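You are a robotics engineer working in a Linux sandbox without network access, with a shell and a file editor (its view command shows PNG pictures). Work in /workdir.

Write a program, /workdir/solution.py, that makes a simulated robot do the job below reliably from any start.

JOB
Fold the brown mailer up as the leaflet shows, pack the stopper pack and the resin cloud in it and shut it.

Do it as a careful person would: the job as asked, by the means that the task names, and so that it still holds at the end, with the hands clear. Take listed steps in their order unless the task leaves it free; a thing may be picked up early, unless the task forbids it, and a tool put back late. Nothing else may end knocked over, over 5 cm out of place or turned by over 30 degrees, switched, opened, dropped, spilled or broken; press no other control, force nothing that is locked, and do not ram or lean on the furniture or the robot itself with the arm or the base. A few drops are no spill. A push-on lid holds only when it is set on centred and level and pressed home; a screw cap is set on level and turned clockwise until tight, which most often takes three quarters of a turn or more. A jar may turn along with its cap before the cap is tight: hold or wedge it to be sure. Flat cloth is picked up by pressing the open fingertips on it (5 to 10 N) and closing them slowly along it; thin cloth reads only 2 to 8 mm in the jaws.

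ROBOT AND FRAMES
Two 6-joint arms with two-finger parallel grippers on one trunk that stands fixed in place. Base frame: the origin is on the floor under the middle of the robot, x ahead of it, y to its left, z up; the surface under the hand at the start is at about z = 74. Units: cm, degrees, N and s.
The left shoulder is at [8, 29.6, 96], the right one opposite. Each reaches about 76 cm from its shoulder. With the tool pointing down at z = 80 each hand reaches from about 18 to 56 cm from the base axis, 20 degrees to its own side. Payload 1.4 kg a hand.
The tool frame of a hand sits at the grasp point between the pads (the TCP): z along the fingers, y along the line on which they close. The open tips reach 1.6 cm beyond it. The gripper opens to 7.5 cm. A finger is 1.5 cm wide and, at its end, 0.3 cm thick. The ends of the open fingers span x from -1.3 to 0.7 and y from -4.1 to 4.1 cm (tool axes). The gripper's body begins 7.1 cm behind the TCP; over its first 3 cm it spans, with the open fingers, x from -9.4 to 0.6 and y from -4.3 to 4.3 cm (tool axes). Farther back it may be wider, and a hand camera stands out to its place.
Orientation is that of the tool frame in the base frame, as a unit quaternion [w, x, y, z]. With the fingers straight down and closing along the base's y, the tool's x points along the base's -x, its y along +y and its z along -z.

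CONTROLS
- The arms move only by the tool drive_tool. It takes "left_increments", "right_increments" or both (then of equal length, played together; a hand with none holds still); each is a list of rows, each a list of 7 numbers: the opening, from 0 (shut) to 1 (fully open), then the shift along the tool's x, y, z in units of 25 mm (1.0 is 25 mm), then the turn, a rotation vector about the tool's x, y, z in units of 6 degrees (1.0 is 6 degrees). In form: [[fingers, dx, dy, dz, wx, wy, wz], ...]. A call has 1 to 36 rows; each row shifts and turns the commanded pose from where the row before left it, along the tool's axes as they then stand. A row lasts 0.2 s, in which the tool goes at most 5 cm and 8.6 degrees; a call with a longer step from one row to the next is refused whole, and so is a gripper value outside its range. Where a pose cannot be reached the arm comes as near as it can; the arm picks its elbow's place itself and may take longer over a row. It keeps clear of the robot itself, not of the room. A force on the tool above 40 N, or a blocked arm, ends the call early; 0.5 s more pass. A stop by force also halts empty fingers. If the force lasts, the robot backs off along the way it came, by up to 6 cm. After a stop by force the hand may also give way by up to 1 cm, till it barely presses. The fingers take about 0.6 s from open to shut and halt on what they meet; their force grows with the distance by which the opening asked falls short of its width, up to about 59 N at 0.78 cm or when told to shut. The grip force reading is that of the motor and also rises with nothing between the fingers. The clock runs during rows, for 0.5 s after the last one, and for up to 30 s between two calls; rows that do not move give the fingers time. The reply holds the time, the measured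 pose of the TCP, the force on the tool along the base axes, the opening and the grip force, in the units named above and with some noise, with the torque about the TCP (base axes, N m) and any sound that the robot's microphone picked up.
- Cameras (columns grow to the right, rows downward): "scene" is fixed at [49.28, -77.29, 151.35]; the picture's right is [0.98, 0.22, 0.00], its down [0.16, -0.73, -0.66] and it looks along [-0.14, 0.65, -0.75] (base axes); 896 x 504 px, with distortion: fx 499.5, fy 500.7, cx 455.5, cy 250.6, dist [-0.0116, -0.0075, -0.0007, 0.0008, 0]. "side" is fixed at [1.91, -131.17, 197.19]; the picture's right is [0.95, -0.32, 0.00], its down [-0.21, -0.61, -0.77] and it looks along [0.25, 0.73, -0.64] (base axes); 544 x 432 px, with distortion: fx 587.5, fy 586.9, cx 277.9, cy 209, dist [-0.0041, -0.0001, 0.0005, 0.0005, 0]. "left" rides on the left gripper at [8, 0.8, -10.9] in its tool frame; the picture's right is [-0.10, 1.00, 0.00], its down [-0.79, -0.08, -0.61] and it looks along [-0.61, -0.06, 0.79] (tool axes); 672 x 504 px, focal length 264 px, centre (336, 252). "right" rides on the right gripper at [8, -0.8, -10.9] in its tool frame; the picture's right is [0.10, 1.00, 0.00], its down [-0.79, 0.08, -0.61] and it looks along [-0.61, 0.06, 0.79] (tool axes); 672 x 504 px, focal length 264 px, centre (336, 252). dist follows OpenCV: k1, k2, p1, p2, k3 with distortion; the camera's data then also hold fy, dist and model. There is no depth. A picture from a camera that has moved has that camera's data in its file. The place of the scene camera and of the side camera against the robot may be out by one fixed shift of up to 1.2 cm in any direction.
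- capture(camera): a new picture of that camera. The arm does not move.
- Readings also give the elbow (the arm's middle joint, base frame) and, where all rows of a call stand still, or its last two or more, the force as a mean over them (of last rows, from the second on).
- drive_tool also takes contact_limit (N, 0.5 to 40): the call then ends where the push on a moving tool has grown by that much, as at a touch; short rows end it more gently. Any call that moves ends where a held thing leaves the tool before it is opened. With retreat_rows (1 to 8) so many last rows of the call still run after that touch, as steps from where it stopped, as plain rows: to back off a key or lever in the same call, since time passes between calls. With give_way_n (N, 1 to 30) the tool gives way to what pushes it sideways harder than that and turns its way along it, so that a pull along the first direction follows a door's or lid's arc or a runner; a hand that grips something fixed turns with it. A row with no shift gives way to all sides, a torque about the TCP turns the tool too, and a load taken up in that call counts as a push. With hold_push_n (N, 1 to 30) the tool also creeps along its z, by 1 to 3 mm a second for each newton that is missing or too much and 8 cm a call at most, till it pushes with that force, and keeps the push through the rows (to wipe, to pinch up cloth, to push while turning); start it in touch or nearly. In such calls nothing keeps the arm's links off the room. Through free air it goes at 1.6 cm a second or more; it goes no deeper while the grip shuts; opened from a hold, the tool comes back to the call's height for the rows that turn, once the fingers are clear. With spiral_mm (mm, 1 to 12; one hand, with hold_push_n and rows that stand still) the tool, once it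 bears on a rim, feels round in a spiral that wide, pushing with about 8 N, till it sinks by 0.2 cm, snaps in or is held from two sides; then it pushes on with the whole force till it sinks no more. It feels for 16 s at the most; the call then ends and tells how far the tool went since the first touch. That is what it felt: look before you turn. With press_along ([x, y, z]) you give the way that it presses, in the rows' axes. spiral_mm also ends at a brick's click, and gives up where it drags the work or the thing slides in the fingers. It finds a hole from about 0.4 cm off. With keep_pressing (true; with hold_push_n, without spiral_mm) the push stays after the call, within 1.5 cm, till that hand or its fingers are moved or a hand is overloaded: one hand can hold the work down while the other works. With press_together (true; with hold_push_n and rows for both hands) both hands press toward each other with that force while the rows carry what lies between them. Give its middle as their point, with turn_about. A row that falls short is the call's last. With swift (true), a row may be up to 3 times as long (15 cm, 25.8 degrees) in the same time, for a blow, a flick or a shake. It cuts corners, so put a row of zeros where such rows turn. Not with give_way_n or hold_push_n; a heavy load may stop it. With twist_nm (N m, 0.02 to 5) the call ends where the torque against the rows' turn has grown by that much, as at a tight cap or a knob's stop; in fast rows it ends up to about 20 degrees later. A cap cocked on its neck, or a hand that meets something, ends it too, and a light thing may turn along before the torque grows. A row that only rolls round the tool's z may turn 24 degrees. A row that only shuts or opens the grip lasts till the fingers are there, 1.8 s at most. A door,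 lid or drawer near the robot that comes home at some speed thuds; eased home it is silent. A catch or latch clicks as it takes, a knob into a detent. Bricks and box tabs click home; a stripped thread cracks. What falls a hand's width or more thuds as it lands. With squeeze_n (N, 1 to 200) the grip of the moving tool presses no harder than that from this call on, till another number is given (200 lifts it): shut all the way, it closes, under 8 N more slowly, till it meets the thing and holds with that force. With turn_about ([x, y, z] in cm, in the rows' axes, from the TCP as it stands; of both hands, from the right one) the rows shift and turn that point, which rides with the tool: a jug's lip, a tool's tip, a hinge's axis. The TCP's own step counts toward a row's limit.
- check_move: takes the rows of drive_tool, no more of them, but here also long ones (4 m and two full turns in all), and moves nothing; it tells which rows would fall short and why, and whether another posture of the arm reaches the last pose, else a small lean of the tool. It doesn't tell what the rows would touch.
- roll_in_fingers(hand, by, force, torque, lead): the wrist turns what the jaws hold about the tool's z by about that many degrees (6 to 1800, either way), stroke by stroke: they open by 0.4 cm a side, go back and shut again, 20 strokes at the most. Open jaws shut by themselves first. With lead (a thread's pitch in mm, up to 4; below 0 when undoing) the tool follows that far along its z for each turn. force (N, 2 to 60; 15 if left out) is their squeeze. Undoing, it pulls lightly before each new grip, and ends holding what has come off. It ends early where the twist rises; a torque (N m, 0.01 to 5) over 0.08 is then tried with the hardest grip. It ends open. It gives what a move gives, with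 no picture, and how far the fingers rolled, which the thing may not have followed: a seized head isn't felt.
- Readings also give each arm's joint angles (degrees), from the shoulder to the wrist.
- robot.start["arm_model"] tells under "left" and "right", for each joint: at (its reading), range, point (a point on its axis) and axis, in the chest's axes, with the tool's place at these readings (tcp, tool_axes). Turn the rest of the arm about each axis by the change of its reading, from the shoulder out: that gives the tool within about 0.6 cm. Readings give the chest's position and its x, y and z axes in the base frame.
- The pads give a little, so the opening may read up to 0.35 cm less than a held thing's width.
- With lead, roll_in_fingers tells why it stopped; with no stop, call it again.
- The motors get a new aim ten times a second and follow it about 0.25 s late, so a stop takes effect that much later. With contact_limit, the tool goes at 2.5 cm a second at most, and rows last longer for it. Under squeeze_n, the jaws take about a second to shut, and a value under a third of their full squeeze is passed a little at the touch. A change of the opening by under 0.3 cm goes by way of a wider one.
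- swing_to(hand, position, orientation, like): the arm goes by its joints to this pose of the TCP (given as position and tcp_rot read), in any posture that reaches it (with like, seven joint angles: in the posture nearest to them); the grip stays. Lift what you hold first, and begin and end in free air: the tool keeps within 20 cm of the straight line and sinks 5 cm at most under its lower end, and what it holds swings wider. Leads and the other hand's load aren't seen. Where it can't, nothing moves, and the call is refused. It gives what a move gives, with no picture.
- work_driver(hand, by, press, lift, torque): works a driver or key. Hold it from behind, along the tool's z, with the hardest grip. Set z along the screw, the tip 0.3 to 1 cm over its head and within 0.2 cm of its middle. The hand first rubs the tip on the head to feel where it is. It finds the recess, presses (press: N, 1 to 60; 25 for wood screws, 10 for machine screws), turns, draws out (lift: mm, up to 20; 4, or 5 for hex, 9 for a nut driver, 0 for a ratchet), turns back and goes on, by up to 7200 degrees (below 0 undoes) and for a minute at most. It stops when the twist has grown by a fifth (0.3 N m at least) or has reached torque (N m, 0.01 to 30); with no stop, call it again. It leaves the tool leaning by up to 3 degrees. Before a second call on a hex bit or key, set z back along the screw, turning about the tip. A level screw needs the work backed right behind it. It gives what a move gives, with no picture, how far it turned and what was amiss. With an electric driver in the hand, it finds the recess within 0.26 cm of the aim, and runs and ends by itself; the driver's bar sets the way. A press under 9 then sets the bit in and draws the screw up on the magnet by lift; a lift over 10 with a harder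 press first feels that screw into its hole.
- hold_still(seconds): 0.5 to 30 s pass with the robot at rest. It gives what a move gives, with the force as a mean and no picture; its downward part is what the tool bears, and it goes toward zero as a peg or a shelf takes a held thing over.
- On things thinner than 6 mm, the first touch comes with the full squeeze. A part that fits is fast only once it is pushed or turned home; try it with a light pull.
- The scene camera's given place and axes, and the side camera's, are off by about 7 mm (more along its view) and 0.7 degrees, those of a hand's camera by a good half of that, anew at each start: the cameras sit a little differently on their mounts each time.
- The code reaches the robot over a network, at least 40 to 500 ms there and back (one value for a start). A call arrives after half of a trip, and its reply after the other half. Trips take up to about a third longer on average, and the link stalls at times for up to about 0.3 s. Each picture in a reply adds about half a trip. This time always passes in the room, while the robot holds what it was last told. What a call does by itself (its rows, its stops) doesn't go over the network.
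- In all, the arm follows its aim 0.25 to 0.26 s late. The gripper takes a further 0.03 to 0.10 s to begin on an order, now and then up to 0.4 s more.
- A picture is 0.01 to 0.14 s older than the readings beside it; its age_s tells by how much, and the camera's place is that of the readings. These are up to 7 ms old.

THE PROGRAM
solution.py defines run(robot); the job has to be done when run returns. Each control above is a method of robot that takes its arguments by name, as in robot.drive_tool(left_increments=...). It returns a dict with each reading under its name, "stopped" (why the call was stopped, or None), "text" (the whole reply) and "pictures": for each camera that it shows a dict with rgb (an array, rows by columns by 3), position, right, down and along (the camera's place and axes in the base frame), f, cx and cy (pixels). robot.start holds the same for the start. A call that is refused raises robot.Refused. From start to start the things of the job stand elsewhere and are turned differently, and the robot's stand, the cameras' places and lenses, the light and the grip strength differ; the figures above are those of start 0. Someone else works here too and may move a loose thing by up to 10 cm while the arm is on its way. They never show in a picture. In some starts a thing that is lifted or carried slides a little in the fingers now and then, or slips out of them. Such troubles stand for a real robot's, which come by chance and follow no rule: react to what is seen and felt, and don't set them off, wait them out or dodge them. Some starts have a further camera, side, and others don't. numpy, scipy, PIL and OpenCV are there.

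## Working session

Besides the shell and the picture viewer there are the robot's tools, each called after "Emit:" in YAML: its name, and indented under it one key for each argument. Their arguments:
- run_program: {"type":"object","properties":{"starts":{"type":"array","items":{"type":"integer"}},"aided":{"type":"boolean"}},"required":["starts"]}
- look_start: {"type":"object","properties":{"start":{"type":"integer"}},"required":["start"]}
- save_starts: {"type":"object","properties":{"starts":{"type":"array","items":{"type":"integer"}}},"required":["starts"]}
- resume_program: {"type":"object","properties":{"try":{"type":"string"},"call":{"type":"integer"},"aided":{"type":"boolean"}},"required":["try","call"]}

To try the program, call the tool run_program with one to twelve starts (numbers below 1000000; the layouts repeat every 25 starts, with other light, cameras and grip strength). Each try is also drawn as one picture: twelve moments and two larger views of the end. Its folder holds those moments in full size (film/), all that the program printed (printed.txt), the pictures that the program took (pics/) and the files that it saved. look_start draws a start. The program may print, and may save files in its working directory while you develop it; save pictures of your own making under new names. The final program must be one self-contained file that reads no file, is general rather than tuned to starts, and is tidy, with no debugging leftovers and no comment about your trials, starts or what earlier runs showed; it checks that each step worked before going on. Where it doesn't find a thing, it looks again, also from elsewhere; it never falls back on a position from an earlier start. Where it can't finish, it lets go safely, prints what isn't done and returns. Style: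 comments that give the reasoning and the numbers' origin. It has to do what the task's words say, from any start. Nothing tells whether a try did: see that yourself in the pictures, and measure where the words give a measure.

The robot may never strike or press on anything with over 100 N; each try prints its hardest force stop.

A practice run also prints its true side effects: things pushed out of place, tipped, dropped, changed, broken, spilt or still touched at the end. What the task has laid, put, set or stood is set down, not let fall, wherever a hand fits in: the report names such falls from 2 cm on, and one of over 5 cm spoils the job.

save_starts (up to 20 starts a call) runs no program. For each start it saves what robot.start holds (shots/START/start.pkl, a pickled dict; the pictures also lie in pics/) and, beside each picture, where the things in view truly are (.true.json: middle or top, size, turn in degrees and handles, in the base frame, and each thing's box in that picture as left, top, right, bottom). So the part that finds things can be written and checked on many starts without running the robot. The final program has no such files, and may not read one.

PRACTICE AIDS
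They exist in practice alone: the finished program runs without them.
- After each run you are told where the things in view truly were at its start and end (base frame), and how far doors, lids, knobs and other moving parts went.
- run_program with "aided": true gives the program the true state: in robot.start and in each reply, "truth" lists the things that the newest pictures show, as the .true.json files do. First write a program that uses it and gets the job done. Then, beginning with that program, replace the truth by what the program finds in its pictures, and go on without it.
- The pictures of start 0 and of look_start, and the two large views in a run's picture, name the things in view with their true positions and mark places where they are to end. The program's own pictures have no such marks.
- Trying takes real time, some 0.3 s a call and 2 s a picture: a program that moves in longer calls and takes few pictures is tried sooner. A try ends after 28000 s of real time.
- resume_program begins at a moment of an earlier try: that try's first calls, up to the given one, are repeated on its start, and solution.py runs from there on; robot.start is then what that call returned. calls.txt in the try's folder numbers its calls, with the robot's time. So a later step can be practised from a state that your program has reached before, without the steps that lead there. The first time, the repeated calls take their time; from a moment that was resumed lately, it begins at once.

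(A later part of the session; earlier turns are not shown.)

```bash
cd /workdir && cat src/d_fit.py src/e_state.py src/f_rig.py
```

```text
# Where a hand's camera sits on the tool, from the task's figures (mean of the given camera data).
CAMERA_MOUNT = {"left": pose((8.0, 0.78, -10.93), from_rotvec((-28.41, -31.38, 91.76))),
                "right": pose((8.0, -0.78, -10.93), from_rotvec((-30.57, -27.71, 81.14)))}
TIP_MARK = vec(0.42, 0.2, 1.56)  # the corner of a fingertip that ends its outline in the picture


def log_colours(rgb, blur=0.8):
    return np.log(cv2.GaussianBlur(rgb.astype(np.float32), (0, 0), blur) + 8.0)


def sample(image, uv):
    uv = np.asarray(uv, np.float32)
    flat = uv.reshape(-1, 1, 2) if uv.ndim == 2 else uv
    out = cv2.remap(image, flat, None, cv2.INTER_LINEAR, borderMode=cv2.BORDER_REPLICATE)
    return out[:, 0] if uv.ndim == 2 else out


def fingertip_pixel(pic, guess):
    """End of the dark finger that enters the window round the guess from below, or None."""
    zoom, half = 4, 30
    x0, y0 = np.round(guess).astype(int) - half
    grey = pic.rgb[y0:y0 + 2 * half, x0:x0 + 2 * half, 0].astype(np.float32)
    grey = cv2.resize(cv2.GaussianBlur(grey, (0, 0), 0.5), None, fx=zoom, fy=zoom, interpolation=cv2.INTER_CUBIC)
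    light, dark = np.percentile(grey, 60), np.percentile(grey, 2)
    found = None
    for _ in range(2):
        mask = cv2.morphologyEx((grey < 0.55 * light + 0.45 * dark).astype(np.uint8), cv2.MORPH_OPEN,
                                cv2.getStructuringElement(cv2.MORPH_ELLIPSE, (13, 13)))
        labels = cv2.connectedComponents(mask)[1]
        bottom = labels[-1][labels[-1] > 0]
        if not len(bottom):
            return None
        ys, xs = np.nonzero(labels == np.bincount(bottom).argmax())
        top = ys.min()
        end = ys < top + 3 * zoom
        width = np.count_nonzero(ys == top + 8 * zoom) / zoom
        if top < 6 * zoom or not 7 < width < 16:
            return None
        x = int(xs[end].mean())
        around = grey[top - 5 * zoom:top - 2 * zoom, max(x - 6 * zoom, 0):x + 6 * zoom]
        light, dark = np.median(around), np.median(grey[ys, xs][ys < top + 12 * zoom])
        if light < 1.4 * dark or around.min() < 0.75 * light:
            return None
        found = vec(x0 + (xs[end].mean() + 0.5) / zoom - 0.5, y0 + top / zoom - 0.5)
    return found


def mount_shift(pic, hand, gap):
    """How far the camera sits off its nominal place, from where it sees both open fingertips."""
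    marks = np.array([TIP_MARK * (1, s, 1) + (0, s * gap / 2, 0) for s in (-1, 1)])
    seen = [fingertip_pixel(pic, uv) for uv in pic.project(marks, CAMERA_MOUNT[hand])]
    if any(uv is None for uv in seen):
        return None

    def error(shift):
        return (pic.project(marks, pose(shift) @ CAMERA_MOUNT[hand]) - seen).ravel()

    fit = least_squares(error, np.zeros(3))
    return fit.x if np.abs(fit.fun).max() < 2.0 and np.linalg.norm(fit.x) < 1.8 else None


def hidden_by_panels(pts, owners, eye, poses):
    """Which points (box frame) lie behind another panel as seen from the eye."""
    hidden = np.zeros(len(pts), bool)
    for k, name in enumerate(PANELS):
        back = inv(poses[name])
        p, e = apply(back, pts), apply(back, eye)
        hp, he = p[:, 2] - BOARD / 2, e[2] - BOARD / 2
        test = (hp * he < 0) & (np.abs(hp) > 0.2) & (owners != k)
        if test.any():
            hit = p[test] + (e - p[test]) * (hp[test] / (hp[test] - he))[:, None]
            hidden[test] |= inside(PANELS[name][3], hit)
    return hidden


def chroma(rgb, blur):
    """Red against green, green against blue, and brightness, all as logarithms."""
    logs = log_colours(rgb, blur)
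    return logs[..., 0] - logs[..., 1], logs[..., 1] - logs[..., 2], logs.mean(2)


def table_tint(pictures):
    """The table's chroma in one camera: a common one with the card's, 0.11 redder and yellower, beside it."""
    counts = 0
    for pic in pictures:
        red, yellow, light = chroma(pic.rgb, 1.5)
        use = light > np.percentile(light, 90) - 0.6
        counts += np.histogram2d(red[use], yellow[use], 70, [(-0.2, 0.5)] * 2)[0]
    counts = cv2.GaussianBlur(counts, (0, 0), 1.2)
    pairs = counts[:-11, :-11] * counts[11:, 11:]
    return (np.array(np.unravel_index(pairs.argmax(), pairs.shape)) + 0.5) / 100 - 0.2


class View:
    """A picture made ready for finding things; pieces are the convex parts of the robot that hide them."""

    def __init__(self, pic, tint, pieces):
        self.pic, self.tint = pic, tint
        red, yellow, light = chroma(pic.rgb, 0.8)
        # Brightness, and brownness weighted up since shadows leave it alone (table 0, card 0.5).
        self.features = np.dstack([light, 3 * (red - tint[0]) + 1.5 * (yellow - tint[1])]).astype(np.float32)
        self.blocked = np.zeros((pic.h, pic.w), np.uint8)
        for piece, margin in pieces:
            P = apply(inv(pic.T), piece)
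            if P[:, 2].max() > 1.0:
                hull = cv2.convexHull(pic.pixels(P).astype(np.int32))
                cv2.fillConvexPoly(self.blocked, hull, 1)
                width = 2 * margin * pic.f[0] / max(P[:, 2].mean(), 5.0)
                cv2.polylines(self.blocked, [hull], True, 1, int(width) + 4)

    def coloured(self, kind):
        """Where the picture has the colour of the table, the card or one of the items."""
        red, yellow, light = chroma(self.pic.rgb, 1.5 if kind in ("table", "card") else 0.8)
        red, yellow, light = red - self.tint[0], yellow - self.tint[1], light - np.percentile(light, 90)
        if kind == "table":
            return (np.abs(red) < 0.055) & (yellow > -0.055) & (yellow < 0.16) & (light > -0.9)
        if kind == "card":
            return (red > 0.055) & (red < 0.3) & (np.abs(yellow - red) < 0.1) & (light > -1.3)
        if kind == "resin cloud":
            return (red < -0.2) & (yellow < -0.1) & (light > -1.3)
        return (yellow < -0.2) & (red > 0.07 + 0.35 * yellow) & (red - yellow > np.clip(-0.6 * light, 0, 0.55))

    def shows(self, uv):
        ok = (uv > 4).all(1) & (uv < (self.pic.w - 5, self.pic.h - 5)).all(1)
        at = uv[ok].astype(int)
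        ok[ok] = self.blocked[at[:, 1], at[:, 0]] == 0
        return ok

    def visible_edges(self, camera, angles):
        """Points on the cut edges and outline folds that a camera (its pose in the box frame) sees."""
        poses, eye = panel_poses(angles), camera[:3, 3]
        eyes = np.array([apply(inv(T), eye) for T in poses.values()])
        parts = []
        for k, name in enumerate(PANELS):
            pts, normals, beyond = EDGES[name]
            facing = (eyes[k] - pts)[:, 2] / np.linalg.norm(eyes[k] - pts, axis=1)
            use = ((beyond < 0) | (eyes[beyond, 2] * facing < 0)) & (np.abs(facing) > 0.15)
            local, out = (pts + np.sign(facing)[:, None] * UP * BOARD / 2)[use], normals[use]
            parts.append((np.full(len(local), k), local,
                          *(apply(poses[name], local + d) for d in (0, -0.45 * out, 0.1 * np.cross(UP, out)))))
        owner, local, P, within, along = (np.concatenate(a) for a in zip(*parts))
        uv = self.pic.project(P, camera)
        tangent = self.pic.project(along, camera) - uv
        normal = tangent[:, ::-1] * (1, -1) / (np.linalg.norm(tangent, axis=1, keepdims=True) + 1e-9)
        normal *= np.sign(np.sum(normal * (uv - self.pic.project(within, camera)), 1))[:, None]
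        ok = self.shows(uv) & (apply(inv(camera), P)[:, 2] > 2.0)
        ok &= ~hidden_by_panels(P, owner, eye, poses) & ~hidden_by_panels(within, owner, eye, poses)
        return owner[ok], local[ok], uv[ok], normal[ok]

    def edge_scores(self, uv, normal, reach):
        """Along each normal: how much each place looks like the end of an even cardboard face."""
        steps = np.arange(-reach - 7, reach + 8)
        at = uv[:, None] + steps[:, None] * normal[:, None]
        f = sample(self.features, at)
        n = len(steps)

        def shifted(k):
            return f[:, 7 + k:n - 7 + k]

        step = np.linalg.norm(shifted(1) - shifted(-1) + 0.5 * (shifted(2) - shifted(-2)), axis=2)
        rough = np.linalg.norm(shifted(-6) - shifted(-3), axis=2)
        darker = np.maximum(shifted(-4)[..., 0] - shifted(-1)[..., 0], 0) * (shifted(1)[..., 0] > shifted(-1)[..., 0])
        brown = np.clip((shifted(-3)[..., 1] + shifted(-4)[..., 1]) * 2.85 - 1.05, 0.02, 1)
        free = sample(self.blocked, at)[:, 7:n - 7] == 0
        return step / (step + 0.25) * np.exp(-(rough / 0.3) ** 2 - (darker / 0.1) ** 2) * brown * free


def nudged(T, x):
    """A pose shifted by x[:3] and turned about its own origin by x[3:6], along the outer axes."""
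    return pose(T[:3, 3] + x[:3], from_rotvec(x[3:6]) @ T[:3, :3])


def pose_change(A, B):
    return np.concatenate([B[:3, 3] - A[:3, 3], rotvec(B[:3, :3] @ A[:3, :3].T)])


def fit_edges(view, camera, angles, prior, reaches, start):
    """Fit a change x (camera pose in the box frame, then crease angles) to the edges in a view.

    Returns x, its covariance, and for each panel how many edge points matched and were expected."""
    def place(x):
        return nudged(camera, x), {name: angles[name] + d for name, d in zip(CREASES, x[6:])}

    x = start
    info = firm = np.linalg.inv(prior)
    matched, expected = np.zeros(len(PANELS)), np.zeros(len(PANELS))
    for reach in reaches:
        owner, local, uv, normal = view.visible_edges(*place(x))
        if not len(owner):
            break
        scores = view.edge_scores(uv, normal, reach)
        # The three best peaks on each normal stay candidates, placed to a fraction of a pixel.
        before, mid, after = scores[:, :-2], scores[:, 1:-1], scores[:, 2:]
        peaks = np.where((mid >= before) & (mid > after) & (mid > 0.15), mid, 0)
        fine = np.clip((after - before) / (2 * (2 * mid - before - after) + 1e-9), -0.5, 0.5)
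        best = np.argsort(-peaks, 1)[:, :3]
        peaks = np.take_along_axis(peaks, best, 1)
        spots = np.take_along_axis(np.arange(1 - reach, reach) + fine, best, 1)

        def offsets(x):
            moved, folded = place(x)
            poses = np.array(list(panel_poses(folded).values()))
            P = np.einsum("nij,nj->ni", poses[owner, :3, :3], local) + poses[owner, :3, 3]
            return np.sum((view.pic.project(P, moved) - uv) * normal, 1)

        J = np.array([offsets(x + 0.01 * e) / 0.01 for e in np.eye(len(x))]).T
        dx = np.zeros(len(x))
        for scale in np.maximum(reach * vec(0.8, 0.6, 0.45, 0.3, 0.22, 0.15), 1.0):
            w = peaks ** 2 * np.exp(-0.5 * ((spots - (J @ dx)[:, None]) / scale) ** 2)
            total = w.sum(1)
            target = (w * spots).sum(1) / (total + 1e-12)
            # Neighbouring points share their errors, so each counts a sixth.
            weight = total / (total + 0.03) / scale ** 2 / 6
            info = J.T @ (J * weight[:, None]) + firm
            dx = np.linalg.solve(info, J.T @ (weight * target) - firm @ x)
        x = x + dx
        hit = ((np.abs(spots - (J @ dx)[:, None]) < 1.8) & (peaks > 0.2)).any(1)
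        matched, expected = np.bincount(owner, hit, len(PANELS)), np.bincount(owner, None, len(PANELS))
    return x, np.linalg.inv(info), dict(zip(PANELS, matched)), dict(zip(PANELS, expected))


TABLE_Z = 74.0
# Spread of an arm's errors: joint zeros (degrees), then the hand's and the base's seat (cm, degrees).
ARM_SPREAD = vec(*[1.3] * 6, 0.15, 0.15, 0.15, 0.5, 0.5, 0.5, 0.25, 0.25, 0.4, 0.4, 0.4, 0.3)
ARM_PLAY = vec(0.12, 0.12, 0.1, 0.3, 0.3, 0.3)  # what is left from pose to pose (backlash)
FIXED_CAMERA_SPREAD = vec(1.2, 1.2, 1.2, 0.8, 0.8, 0.8)


class Estimate:
    """One Kalman filter over the arms' and cameras' errors and the mailer's pose and creases."""

    def __init__(self):
        spreads = {"left": ARM_SPREAD, "right": ARM_SPREAD, "scene": FIXED_CAMERA_SPREAD,
                   "side": FIXED_CAMERA_SPREAD, "play": ARM_PLAY, "box": vec(2, 2, 0.01, 0.02, 0.02, 4)}
        spreads.update({name: vec(0.1) for name in CREASES})
        self.at, n = {}, 0
        for name, spread in spreads.items():
            self.at[name] = slice(n, n + len(spread))
            n += len(spread)
        self.x = np.zeros(n)
        self.P = np.diag(np.concatenate(list(spreads.values())) ** 2)
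        self.mount = dict(CAMERA_MOUNT)

    def assume(self, name, value, spread):
        """Forget what was known of one part and start it afresh."""
        s = self.at[name]
        self.x[s] = value
        self.P[s, :] = self.P[:, s] = 0
        self.P[s, s] = np.diag(np.atleast_1d(spread) ** 2.0)

    def assume_box(self, T, cm, deg):
        self.assume("box", (T[0, 3], T[1, 3], 0, 0, 0, atan2d(T[1, 0], T[0, 0])), (cm, cm, 0.01, 0.02, 0.02, deg))

    def loosen(self, name, spread):
        """Allow for one part having moved."""
        s = self.at[name]
        self.P[s, s] += np.diag(np.atleast_1d(spread) ** 2.0)

    def box(self, x=None):
        b = (self.x if x is None else x)[self.at["box"]]
        return pose(b[:3] + TABLE_Z * UP, rz(b[5]) @ from_rotvec((b[3], b[4], 0)))

    def angles(self):
        return {name: self.x[self.at[name]][0] for name in CREASES}

    def spread(self, name):
        return np.sqrt(np.diag(self.P)[self.at[name]])

    @staticmethod
    def error_model(hand, T):
        """How each of an arm's errors moves the tool at a read pose."""
        _, points, axes = arm_chain(hand, joints_for(hand, T)[0])
        p, R, O = T[:3, 3], T[:3, :3], np.zeros((3, 3))
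        joints = np.hstack([np.radians(np.cross(axes, p - points)), axes]).T
        lever = np.radians(np.cross(np.eye(3), p - ARM_BASE[hand])).T
        return np.hstack([joints, np.block([[R, O], [O, R]]), np.block([[np.eye(3), lever], [O, np.eye(3)]])])

    def true_pose(self, hand, read):
        return nudged(read, self.error_model(hand, read) @ self.x[self.at[hand]])

    def read_pose(self, hand, true):
        """The reading at which the tool truly stands at a pose."""
        read = true
        for _ in range(2):
            read = nudged(true, -self.error_model(hand, read) @ self.x[self.at[hand]])
        return read

    def see(self, view, least=0.55, tries=None):
        """Learn from a view.

        tries lists other first guesses ({crease or "box": value}); the best fit is taken.
        Returns per panel the edge points matched and expected, or None if too few match."""
        name, read = view.pic.camera, view.pic.read
        self.assume("play", 0, ARM_PLAY)
        model = self.error_model(name, read) if name in HANDS else None

        def camera(x):
            if model is None:
                return inv(self.box(x)) @ nudged(read, x[self.at[name]])
            return inv(self.box(x)) @ nudged(read, model @ x[self.at[name]] + x[self.at["play"]]) @ self.mount[name]

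        n = len(self.x)
        now = camera(self.x)
        G = np.zeros((6 + len(CREASES), n))
        G[6:, n - len(CREASES):] = np.eye(len(CREASES))
        for part in (name, "play", "box"):
            for i in range(n)[self.at[part]]:
                G[:6, i] = pose_change(now, camera(self.x + 1e-3 * np.eye(n)[i])) / 1e-3
        S = G @ self.P @ G.T + 1e-8 * np.eye(len(G))
        # Search as far along the edges' normals as the present doubt about the pose calls for.
        doubt = np.sqrt(np.diag(S))
        far = view.pic.f[0] * (doubt[:3].max() / np.linalg.norm(now[:3, 3]) + np.radians(doubt[3:6].max()))
        far = max(far, view.pic.f[0] * np.radians(doubt[6:].max()) * 8 / np.linalg.norm(now[:3, 3]))
        reaches = [r for r in (40, 25, 14) if r < 2.5 * far and (model is not None or r < 20)] + [8, 5, 4, 4]
        best = None
        for guess in tries or [{}]:
            x = self.x.copy()
            for part, value in guess.items():
                x[self.at[part]] = value
            start = np.concatenate([pose_change(now, camera(x)), (x - self.x)[-len(CREASES):]])
            fit = fit_edges(view, now, self.angles(), S, reaches, start)
            matched, expected = sum(fit[2].values()), sum(fit[3].values())
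            merit = matched - 0.5 * expected - 0.5 * fit[0] @ np.linalg.solve(S, fit[0])
            if best is None or merit > best[0]:
                best = (merit, matched, expected, fit)
        _, matched, expected, (y, after, *counts) = best
        trace_fit(self, name, view, now, y, matched, expected)  # DEBUG
        if matched < max(25, least * expected):
            return None
        K = self.P @ G.T @ np.linalg.inv(S)
        step = K @ y
        # A second pass makes up for the curvature of large corrections.
        step = step + K[:, :6] @ (y[:6] - pose_change(now, camera(self.x + step)))
        self.x = self.x + step
        self.P = self.P - K @ (S - after) @ K.T
        self.P = (self.P + self.P.T) / 2
        return counts


class Failed(Exception):
    """A step could not be done."""


FULL_GAP = 7.5
TIP = vec(0, 0, 1.6)


def facing(z, x):
    """Tool orientation with the fingers along z and the camera's side toward x."""
    z = unit(z)
    x = unit(np.asarray(x, float) - z * np.dot(x, z))
    return np.array([x, np.cross(z, x), z]).T


def lean(azimuth, tilt):
    """The direction that is tilted from straight down toward an azimuth."""
    return vec(sind(tilt) * cosd(azimuth), sind(tilt) * sind(azimuth), -cosd(tilt))


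def tip_at(p, R, point=TIP):
    """Tool pose that puts a point of the tool (by default the middle of the tips) at p."""
    return pose(np.asarray(p, float) - R @ np.asarray(point, float), R)


class Rig:
    """The robot with its errors taken out: poses given to it and got from it are true ones."""

    def __init__(self, robot):
        self.robot = robot
        self.reply = robot.start
        self.est = Estimate()
        self.command = {h: tool_pose(self.reply, h) for h in HANDS}
        self.gap = {h: min(self.reply[h + "_finger_gap"], FULL_GAP) for h in HANDS}
        self.shifts = {h: [] for h in HANDS}
        self.tints = {}

    def where(self, hand):
        return self.est.true_pose(hand, tool_pose(self.reply, hand))

    def aim(self, hand):
        return self.est.true_pose(hand, self.command[hand])

    def opening(self, hand):
        return self.reply[hand + "_finger_gap"]

    def force(self, hand):
        return np.array(self.reply[hand + "_force"], float)

    def move(self, paths, step=2.5, turn=7.0, settle=0, **options):
        """Lead hands through waypoints, each a pose or (pose, gap), step cm a row at most.

        The n-th waypoints of both hands are reached together."""
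        paths = {h: p if isinstance(p, list) else [p] for h, p in paths.items()}
        rows = {h: [(self.command[h], self.gap[h])] for h in paths}
        for i in range(max(map(len, paths.values()))):
            legs, n = {}, 1
            for h, path in paths.items():
                A, a = B, b = rows[h][-1]
                if i < len(path):
                    B, b = path[i] if isinstance(path[i], tuple) else (path[i], None)
                    B, b = A if B is None else self.est.read_pose(h, B), a if b is None else b
                legs[h] = (A, a, B, b)
                d = pose_change(A, B)
                n = max(n, np.linalg.norm(d[:3]) / step, np.linalg.norm(d[3:]) / turn, abs(b - a) / (2 * step))
            n = int(np.ceil(n - 1e-6))
            for h, (A, a, B, b) in legs.items():
                rows[h] += [(between(A, B, k / n), a + (b - a) * k / n) for k in range(1, n + 1)]
        rows = {h: r[1:] + r[-1:] * settle for h, r in rows.items()}
        trace_plan(self, rows)  # DEBUG
        done, total = 0, len(next(iter(rows.values())))
        while done < total:
            calls = {}
            for h in rows:
                calls[h + "_increments"] = []
                for T, gap in rows[h][done:done + 36]:
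                    D = inv(self.command[h]) @ T
                    shift, turn = D[:3, 3], rotvec(D[:3, :3])
                    # After a stop the first step can be longer than a row may be.
                    share = 1 / max(1, np.linalg.norm(shift) / 4.9, np.linalg.norm(turn) / 8.5)
                    self.command[h], self.gap[h] = between(self.command[h], T, share), gap
                    row = (np.clip(gap / FULL_GAP, 0, 1), *share * shift / 2.5, *share * turn / 6)
                    calls[h + "_increments"].append([float(v) for v in row])
            self.reply = self.robot.drive_tool(**calls, **options)
            trace_move(self, rows)  # DEBUG
            text = self.reply["text"]
            if not self.reply["stopped"] and "out of reach" not in text:
                done += 36
                continue
            # The robot then takes up its command from where the hand has got to.
            last = re.search(r"row (\d+)", text)
            done = min(done + (int(last[1]) if last else 36), total)
            for h in rows:
                self.command[h], self.gap[h] = rows[h][done - 1]
                if h + " hand" in text:
                    self.command[h] = tool_pose(self.reply, h)
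            # Card that gives way between the fingers is taken for a lost load; that is no reason to stop.
            if "left the tool" not in text:
                raise Failed("a move ended early: " + str(self.reply["stopped"] or "out of reach"))

    def back_off(self, hand):
        """Stop pushing, let go, and draw the fingers out the way they point."""
        T = self.where(hand)
        out = T @ pose(-5 * UP)
        try:
            self.move({hand: [T, (None, max(self.opening(hand) + 1, 3)), pose(UP) @ out, pose(6 * UP) @ out]},
                      1.5, squeeze_n=200)
        except Failed:
            pass  # as far as it goes will do

    def wait(self, seconds):
        for part in np.diff(np.linspace(0, seconds, int(np.ceil(seconds / 30)) + 1)):
            self.reply = self.robot.hold_still(seconds=float(part))

    def picture(self, camera):
        """A new picture, which keeps its camera's name and the robot's readings."""
        pic = Picture(camera, self.robot.capture(camera=camera)["pictures"][camera], self.reply)
        if camera in HANDS and self.opening(camera) > 7 and len(self.shifts[camera]) < 7:
            shift = mount_shift(pic, camera, self.opening(camera))
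            if shift is not None:
                self.shifts[camera].append(shift)
                self.est.mount[camera] = pose(np.median(self.shifts[camera], 0)) @ CAMERA_MOUNT[camera]
        return pic

    def view(self, pic):
        """A picture with its camera's best known pose, and blanked out where the arms were."""
        pieces = []
        ball = np.vstack([np.eye(3), -np.eye(3), block((-1, 1), (-1, 1), (-1, 1)) / 3 ** 0.5]) * 1.1
        for h in HANDS:
            T = self.est.true_pose(h, tool_pose(pic.readings, h))
            margin = 0.1 if h == pic.camera else 0.4
            pieces += [(apply(T, P), margin) for P in gripper_pieces(pic.readings[h + "_finger_gap"])]
            if h == pic.camera:
                pic.T = T @ self.est.mount[h]
            else:
                pieces += [(np.vstack([a + r * ball, b + r * ball]), 0.3) for a, b, r in arm_capsules(h, T)]
        if pic.camera not in HANDS:
            pic.T = nudged(pic.read, self.est.x[self.est.at[pic.camera]])
        return View(pic, self.tints[pic.camera], pieces)

    def look(self, camera, **options):
        return self.est.see(self.view(self.picture(camera)), **options)
```

```bash
cd /workdir && cat src/g_find.py src/h_paths.py
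```

```text
ITEMS = {"stopper pack": vec(8.0, 4.5, 2.0), "resin cloud": vec(8.2, 4.8, 1.8)}  # length, width, height


def flat_pose(x, y, yaw):
    return pose((x, y, TABLE_Z), rz(yaw))


def yaw_of(T):
    return atan2d(T[1, 0], T[0, 0])


def placed(spots, pts):
    """Box-frame points in the base frame, for each spot (x, y, yaw)."""
    x, y, yaw = np.asarray(spots, float).T[..., None]
    c, s = cosd(yaw), sind(yaw)
    u, v, z = np.asarray(pts, float).T
    return np.stack([x + c * u - s * v, y + s * u + c * v, TABLE_Z + z + 0 * x], -1)


def search_mailer(views, angles, spots):
    """The spot, near one of those given, at which most of the mailer falls on card colour in all views."""
    pts = surface_points(angles)
    evidence = [cv2.GaussianBlur((2 * v.coloured("card") - 1).astype(np.float32) * (v.blocked == 0), (0, 0), 2)
                for v in views]
    for image in evidence:
        image[[0, -1]] = image[:, [0, -1]] = 0

    def scores(spots):
        P = placed(spots, pts)
        return sum(sample(image, v.pic.project(P)).mean(1) for v, image in zip(views, evidence))

    best = spots[np.argsort(-scores(spots))[:8]]
    for size in (1, 0.5, 0.25):
        near = (best[:, None] + size * block((-2, 0, 2), (-2, 0, 2), (-7, 0, 7))).reshape(-1, 3)
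        best = near[np.argsort(-scores(near))[:8]]
    return flat_pose(*best[0])


def spot_item(view, name):
    """An item's pose on the table (x along its length) and how well its size fits, or None."""
    length, width, height = ITEMS[name]
    mask = cv2.morphologyEx(view.coloured(name).astype(np.uint8), cv2.MORPH_OPEN, np.ones((3, 3)))
    mask = cv2.morphologyEx(mask, cv2.MORPH_CLOSE, np.ones((7, 7)))
    found = []
    for contour in cv2.findContours(mask, cv2.RETR_EXTERNAL, cv2.CHAIN_APPROX_NONE)[0]:
        if cv2.contourArea(contour) < 60 or view.shows(contour[:, 0]).mean() < 0.9:
            continue
        # The outline takes in the sides too; the footprint is what it covers at both top and bottom.
        hull = cv2.convexHull(contour)[:, 0]
        area, foot = cv2.intersectConvexConvex(
            *(cv2.convexHull(view.pic.on_plane(hull, TABLE_Z + z).astype(np.float32)) for z in (0.1, height)))
        if area < 10:
            continue
        foot = foot[:, 0].astype(float)
        yaw = min(range(180), key=lambda a: np.ptp(foot @ (-sind(a), cosd(a))))
        local = foot @ rz(yaw)[:2, :2]
        middle = rz(yaw)[:2, :2] @ (local.min(0) + local.max(0)) / 2
        misfit = np.abs(np.log(np.ptp(local, axis=0) / (length, width))).max()
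        if misfit < 0.3 and min(np.linalg.norm(middle - ARM_BASE[h][:2]) for h in HANDS) < 80:
            found.append((flat_pose(*middle, yaw), misfit))
    return min(found, key=lambda f: f[1], default=None)


class Table:
    """A map of the table in cells of 1 cm: its front edge, and how far each place is from other things."""

    ORIGIN, SHAPE = vec(-10, -70), (115, 165)

    def __init__(self, views, own):
        """own lists points of the mailer and the items, which are no obstacles."""
        self.cells = np.dstack(np.indices(self.SHAPE)) + self.ORIGIN
        P = np.dstack([self.cells, np.full(self.SHAPE, TABLE_Z)]).reshape(-1, 3)
        seen, bare = np.zeros((2, len(P)))
        for view in views:
            uv = view.pic.project(P)
            ok = view.shows(uv)
            seen += ok
            bare += ok & (sample(view.coloured("table").astype(np.float32), uv) > 0.5)
        bare = cv2.medianBlur((bare > 0.4 * seen).reshape(self.SHAPE).astype(np.uint8), 3)
        covered = np.zeros(self.SHAPE, np.uint8)
        covered[self.index(own)] = 1
        covered = cv2.dilate(covered, np.ones((5, 5)))
        labels = cv2.connectedComponents(bare | covered, connectivity=4)[1]
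        top = labels == np.bincount(labels[covered > 0]).argmax()
        # The front edge is the line with most bare table behind it and most of anything else before it.
        sign = np.where(top, 1.0, -1.0) * (covered == 0) * (seen > 0).reshape(self.SHAPE)
        lines = []
        for azimuth in range(-70, 71):
            depth = np.clip(self.cells @ (cosd(azimuth), sind(azimuth)), 0, 70).astype(int)
            steps = np.convolve(np.bincount(depth.ravel(), sign.ravel()), [1] * 4 + [-1] * 4, "same")[12:55]
            lines.append((steps.max(), azimuth, 12 + steps.argmax()))
        _, self.azimuth, self.edge = max(lines)
        free = (top | (self.depth(self.cells) < 3)).astype(np.uint8)
        free = cv2.morphologyEx(free, cv2.MORPH_CLOSE, np.ones((3, 3)))
        self.distance = cv2.distanceTransform(free, cv2.DIST_L2, 5) - cv2.distanceTransform(1 - free, cv2.DIST_L2, 5)

    def index(self, P):
        at = np.clip(np.round(np.asarray(P)[..., :2] - self.ORIGIN), 0, np.subtract(self.SHAPE, 1)).astype(int)
        return at[..., 0], at[..., 1]

    def depth(self, P):
        """How far points lie behind the front edge."""
        return np.asarray(P)[..., :2] @ (cosd(self.azimuth), sind(self.azimuth)) - self.edge

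    def clearance(self, P):
        return self.distance[self.index(P)]


SIDE = {"left": -1, "right": 1}
OTHER = {"left": "right", "right": "left"}
LETTER = {"left": "L", "right": "R"}
CORNER = vec(0.5, 0, 1.6)  # the corner of the tips that is lowest when the tool leans over its camera


class Stop(NamedTuple):
    """A waypoint of the right hand in the box frame: the tool's point at p, pressing down (N)."""

    p: np.ndarray
    R: np.ndarray
    gap: float = 0.0
    point: np.ndarray = TIP
    press: float = 0.0

    def shifted(self, *by):
        return self._replace(p=np.add(self.p, by))

    def backed(self, by):
        return self.shifted(*-by * self.R[:, 2])

    def opened(self, gap):
        return self._replace(gap=gap)

    def pressing(self, press):
        return self._replace(press=press)

    def folded(self, panel, **angles):
        """Carried along with a panel as the creases turn by these angles."""
        T = panel_poses(angles)[panel]
        return self._replace(p=apply(T, self.p), R=T[:3, :3] @ self.R)

    def pose(self, hand, box):
        """The pose to command, mirrored for the left hand."""
        s = SIDE[hand]
        T = box @ np.diag((s, 1, 1, 1)) @ tip_at(self.p, self.R, self.point) @ np.diag((1, s, 1, 1))
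        return pushing(hand, T, -self.press * UP, self.point * (1, s, 1)) if self.press else T


def on(panel, u, v, z=0.0, **angles):
    """Where a point of the flat blank gets to when it is folded."""
    return apply(panel_poses(angles)[panel], (u, v, z))


def finger(side, gap):
    """The tip of the finger on one side of the tool's y."""
    return TIP + (0, side * max(gap, BOARD) / 2, 0)


def inward(turn, tilt, roll=0):
    """The tool tilted toward the box, its tail turned and its camera rolled toward the front."""
    return facing(lean(180 - turn, tilt), lean(-turn, 90)) @ rz(roll)


def forward(tilt):
    """The tool tilted toward the lid, closing along the box."""
    return facing(lean(90, tilt), (0, -1, 0))


STAND_OFF = Stop(vec(17, -3, 13), inward(10, 50), FULL_GAP)  # clear of an unfolded wing
WALL_LOOKOUT = Stop(vec(17, 2, 10), inward(0, 35), 4.5)
HOLD = 30
LID_LOOKOUT = Stop(vec(16, -2, 24), inward(10, 52), FULL_GAP)
HOLD_DOWN = Stop(vec(19.5, -1.5, 0.2), forward(28), 0, CORNER, 12)


class Prise:
    """One fingertip stands inside a wall's crease, the other catches its edge, and the hand rocks over."""

    def __init__(self, wall, angle):
        # The back wall's own edge is taken up by the lid, so its ear's edge is used.
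        self.way, self.u, width = (-1, 3.0, 6.25) if wall == "front" else (1, 10.0, 5.9)
        self.gap = min(FULL_GAP, width * cosd(angle) + 1.4)
        self.v = self.way * (5.65 + width * cosd(angle) - self.gap)
        self.height = width * sind(angle)
        # Leaning 3.5 degrees puts the outer tip on the table while the inner one is on the board.
        self.down = self.at(-3.5, 0)

    def at(self, angle, closed, press=0):
        gap = self.gap - closed
        p = vec(self.u, self.v, 0.25 - 0.3 * sind(max(angle, 0)))
        return Stop(p, rx(self.way * angle) @ inward(0, 0), gap, finger(self.way, gap), press)

    def standing(self, closed):
        """Pressing on both tips alike."""
        s = self.at(-3.5, closed)
        return Stop(s.p + s.R @ (TIP - s.point), s.R, s.gap, TIP, 14)

    def rocking(self, by):
        return [self.at(a, 0.6, 21).opened(5.0) for a in np.linspace(0, by, 8)]

    def lookout(self):
        return Stop(vec(self.u + 3, 6 * self.way, 8), inward(10, 15), FULL_GAP)


def front_grip(angle=90, tilt=40, gap=0):
    """The jaws on the front wall, the outer finger lying against it."""
    upright = Stop(vec(4.8, -5.15 + max(gap - BOARD, 0) / 2, 4.3), inward(0, tilt), gap)
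    return upright.folded("front", front=angle - 90)


def front_scoop(angle, gap):
    """The outer finger under the low front wall; the hand cannot lean further than for 45 degrees."""
    return front_grip(45, 20, gap).shifted(*on("front", 0, -11.4, front=angle) - on("front", 0, -11.4, front=45))


def back_grip(angle, gap=0, out=0):
    """The jaws on a back ear. Bending the ear a little keeps the wrist off the table and in range."""
    bent = np.interp(angle, (30, 60, 90, 146), (27, 8, 0, -20))
    flat = Stop(vec(10.9 + out, 8.8 + 0.4 * out, BOARD / 2), facing(lean(213, 90), (0, -1, 0)), gap)
    return flat.folded("back_earR", back=angle, back_earR=bent)


def ear_push(wall, angle):
    """The shut tips behind an ear; low on the back ear, so as to pass under the wing."""
    if wall == "front":
        return Stop(on("front_earR", 11.8, -8.0, -0.45, front=90, front_earR=angle), inward(0, 43))
    p = on("back_earR", 11.9, 6.3, -0.45, back=85, back_earR=angle)
    p[2] = np.interp(angle, (30, 80, 150), (1.6, 1.4, 0.75))
    return Stop(p, inward(np.interp(angle, (0, 150), (20, 38)), 56, 90))


def side_stroke(total, tilt=45, gap=None):
    """The inner fingertip 1.6 cm from the inner wall's end, with the side folded this far in all.

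    Without a gap given, the other finger stands just outside the outer wall."""
    def way(a):
        return vec(cosd(a), 0, sind(a))

    outer, top = min(total, 90), min(total, np.interp(total, (230, 260), (180, 165)))
    end = vec(8.84, -1, BOARD / 2) + 6.3 * way(outer) + 0.67 * way(top) + 6.2 * way(total)
    p = end - 1.6 * way(max(total, 45)) + 0.15 * way(max(total, 45) - 90)
    if gap is None:
        gap = min((9.05 - p[0]) / cosd(tilt), FULL_GAP)
    return Stop(p, ry(tilt) @ forward(28), gap, TIP + (0, gap / 2, 0))


SIDE_SCOOP = [side_stroke(9, 45, 0).shifted(*d) for d in ((4.5, 0, 1.5), (3, 0, 0), (-0.3, 0, 0))]
SIDE_ROLL = {a[0]: side_stroke(*a) for a in (
    (25, 45, 0), (35, 45, 0), (45, 45, 0), (55, 45, 0), (67, 45, 3), (78, 45, 6), (90, 45, 7.5), (110, 45, 7.5),
    (130, 45, 7.5), (150, 45, 7.5), (170, 40), (190, 25), (205, 13), (225, 4), (240, 0), (255, 0))}


def side_pinch(z, roll=0, gap=0):
    """The jaws astride the doubled side wall."""
    return Stop(vec(8.5, -1, z), ry(roll) @ forward(28), gap)


def wing_grip(angle, gap=0):
    """The jaws on a wing. Past 80 degrees the outer finger alone pushes on, and the lid gives way."""
    give = np.interp(angle, (90, 110, 140, 178), (0, 0.4, 1.3, 2.4))
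    p = on("wingR", 11.0, 15.9, back=87, wingR=angle) + (0, give, 0)
    return Stop(p, rx(-3) @ inward(min(angle, 80), 60), gap, finger(-1, gap))


WING_PUSH = [wing_grip(a, gap) for a, gap in ((85, 0.8), (92, 1.5), (100, 2.2))] + [
    wing_grip(a, 2.6) for a in np.linspace(110, 178, 6)]


def wing_pinch(u, v, gap):
    """One finger behind the lid, the other at (u, v) before the wing."""
    return Stop(vec(u, v, 13), rx(-2) @ inward(0, 58), gap, finger(1, gap))


def tuck_grip(angle, gap=0, press=0):
    """The jaws on the tuck flap of the upright lid; pressing down keeps the box from tipping."""
    wrist = np.interp(angle, (3, 80, 130), (3, 80, 65))
    return Stop(on("tuck", 0, 24.8, back=88, lid=2, tuck=angle), rx(wrist) @ inward(0, 42), gap, finger(-1, gap), press)


def lid_fork(lid, tuck, wrist, press=4, wider=0):
    """The jaws astride the lid's front corner, one tip on the tuck flap and the other on the lid."""
    hinge, corner = (on("lid", 0, v, back=89, lid=lid) for v in (11.45, 21.43))
    p = on("tuck", 0, 25.0, back=89, lid=lid, tuck=tuck)
    R, up = rx(wrist) @ inward(0, 45), rx(wrist) @ UP
    on_lid = corner + (hinge - corner) * np.clip((p - corner) @ up / ((hinge - corner) @ up), 0, 1)
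    gap = min((p - on_lid) @ R[:, 1] + wider, FULL_GAP)
    return Stop(p, R, gap, finger(1, gap), press)


def lid_press(lid, wrist=10, press=3):
    """The rear fingertip on the lid, the other one out before the front wall."""
    return Stop(on("lid", 0, 18.0, back=89, lid=lid), rx(wrist) @ inward(0, 45), 5, finger(-1, 5), press)


def together(hand, stops, other=None):
    """Pairs of waypoints for a working hand and the one that holds the box meanwhile."""
    return [{hand: s, OTHER[hand]: other} if other else {hand: s} for s in stops]


def prise_work():
    return together("left", [Prise("front", 0).at(46, 0.6, 21), Prise("front", 0).down])


def scoop_work():
    return together("left", [front_scoop(20, 3).backed(3), Prise("back", 0).at(50, 0.6, 21), Prise("back", 0).down],
                    HOLD_DOWN)


def front_work():
    return together("left", [front_grip(a, 20) for a in (143, 90)])


def back_work():
    return together("left", [back_grip(146), back_grip(22, out=5), back_grip(22), front_grip(84, 20)], HOLD_DOWN)


def side_work(hand):
    ears = [ear_push(wall, a) for wall in ("back", "front") for a in (-28, 150)]
    return together(hand, ears + SIDE_SCOOP[:2] + [SIDE_ROLL[a] for a in (45, 90, 150, 190, 255)] + [STAND_OFF], front_grip())


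def wing_work(hand):
    stops = [wing_grip(0).backed(6), wing_grip(80), WING_PUSH[-1], wing_pinch(14, 2.7, 6), wing_pinch(4.4, 5, 1)]
    return together(hand, stops + [STAND_OFF], front_grip())


def lid_work(hand):
    return together(hand, [tuck_grip(80, 0, 9), tuck_grip(-10).shifted(0, 0, 4.5), lid_fork(60, 120, 30),
                           lid_press(92), LID_LOOKOUT])
```

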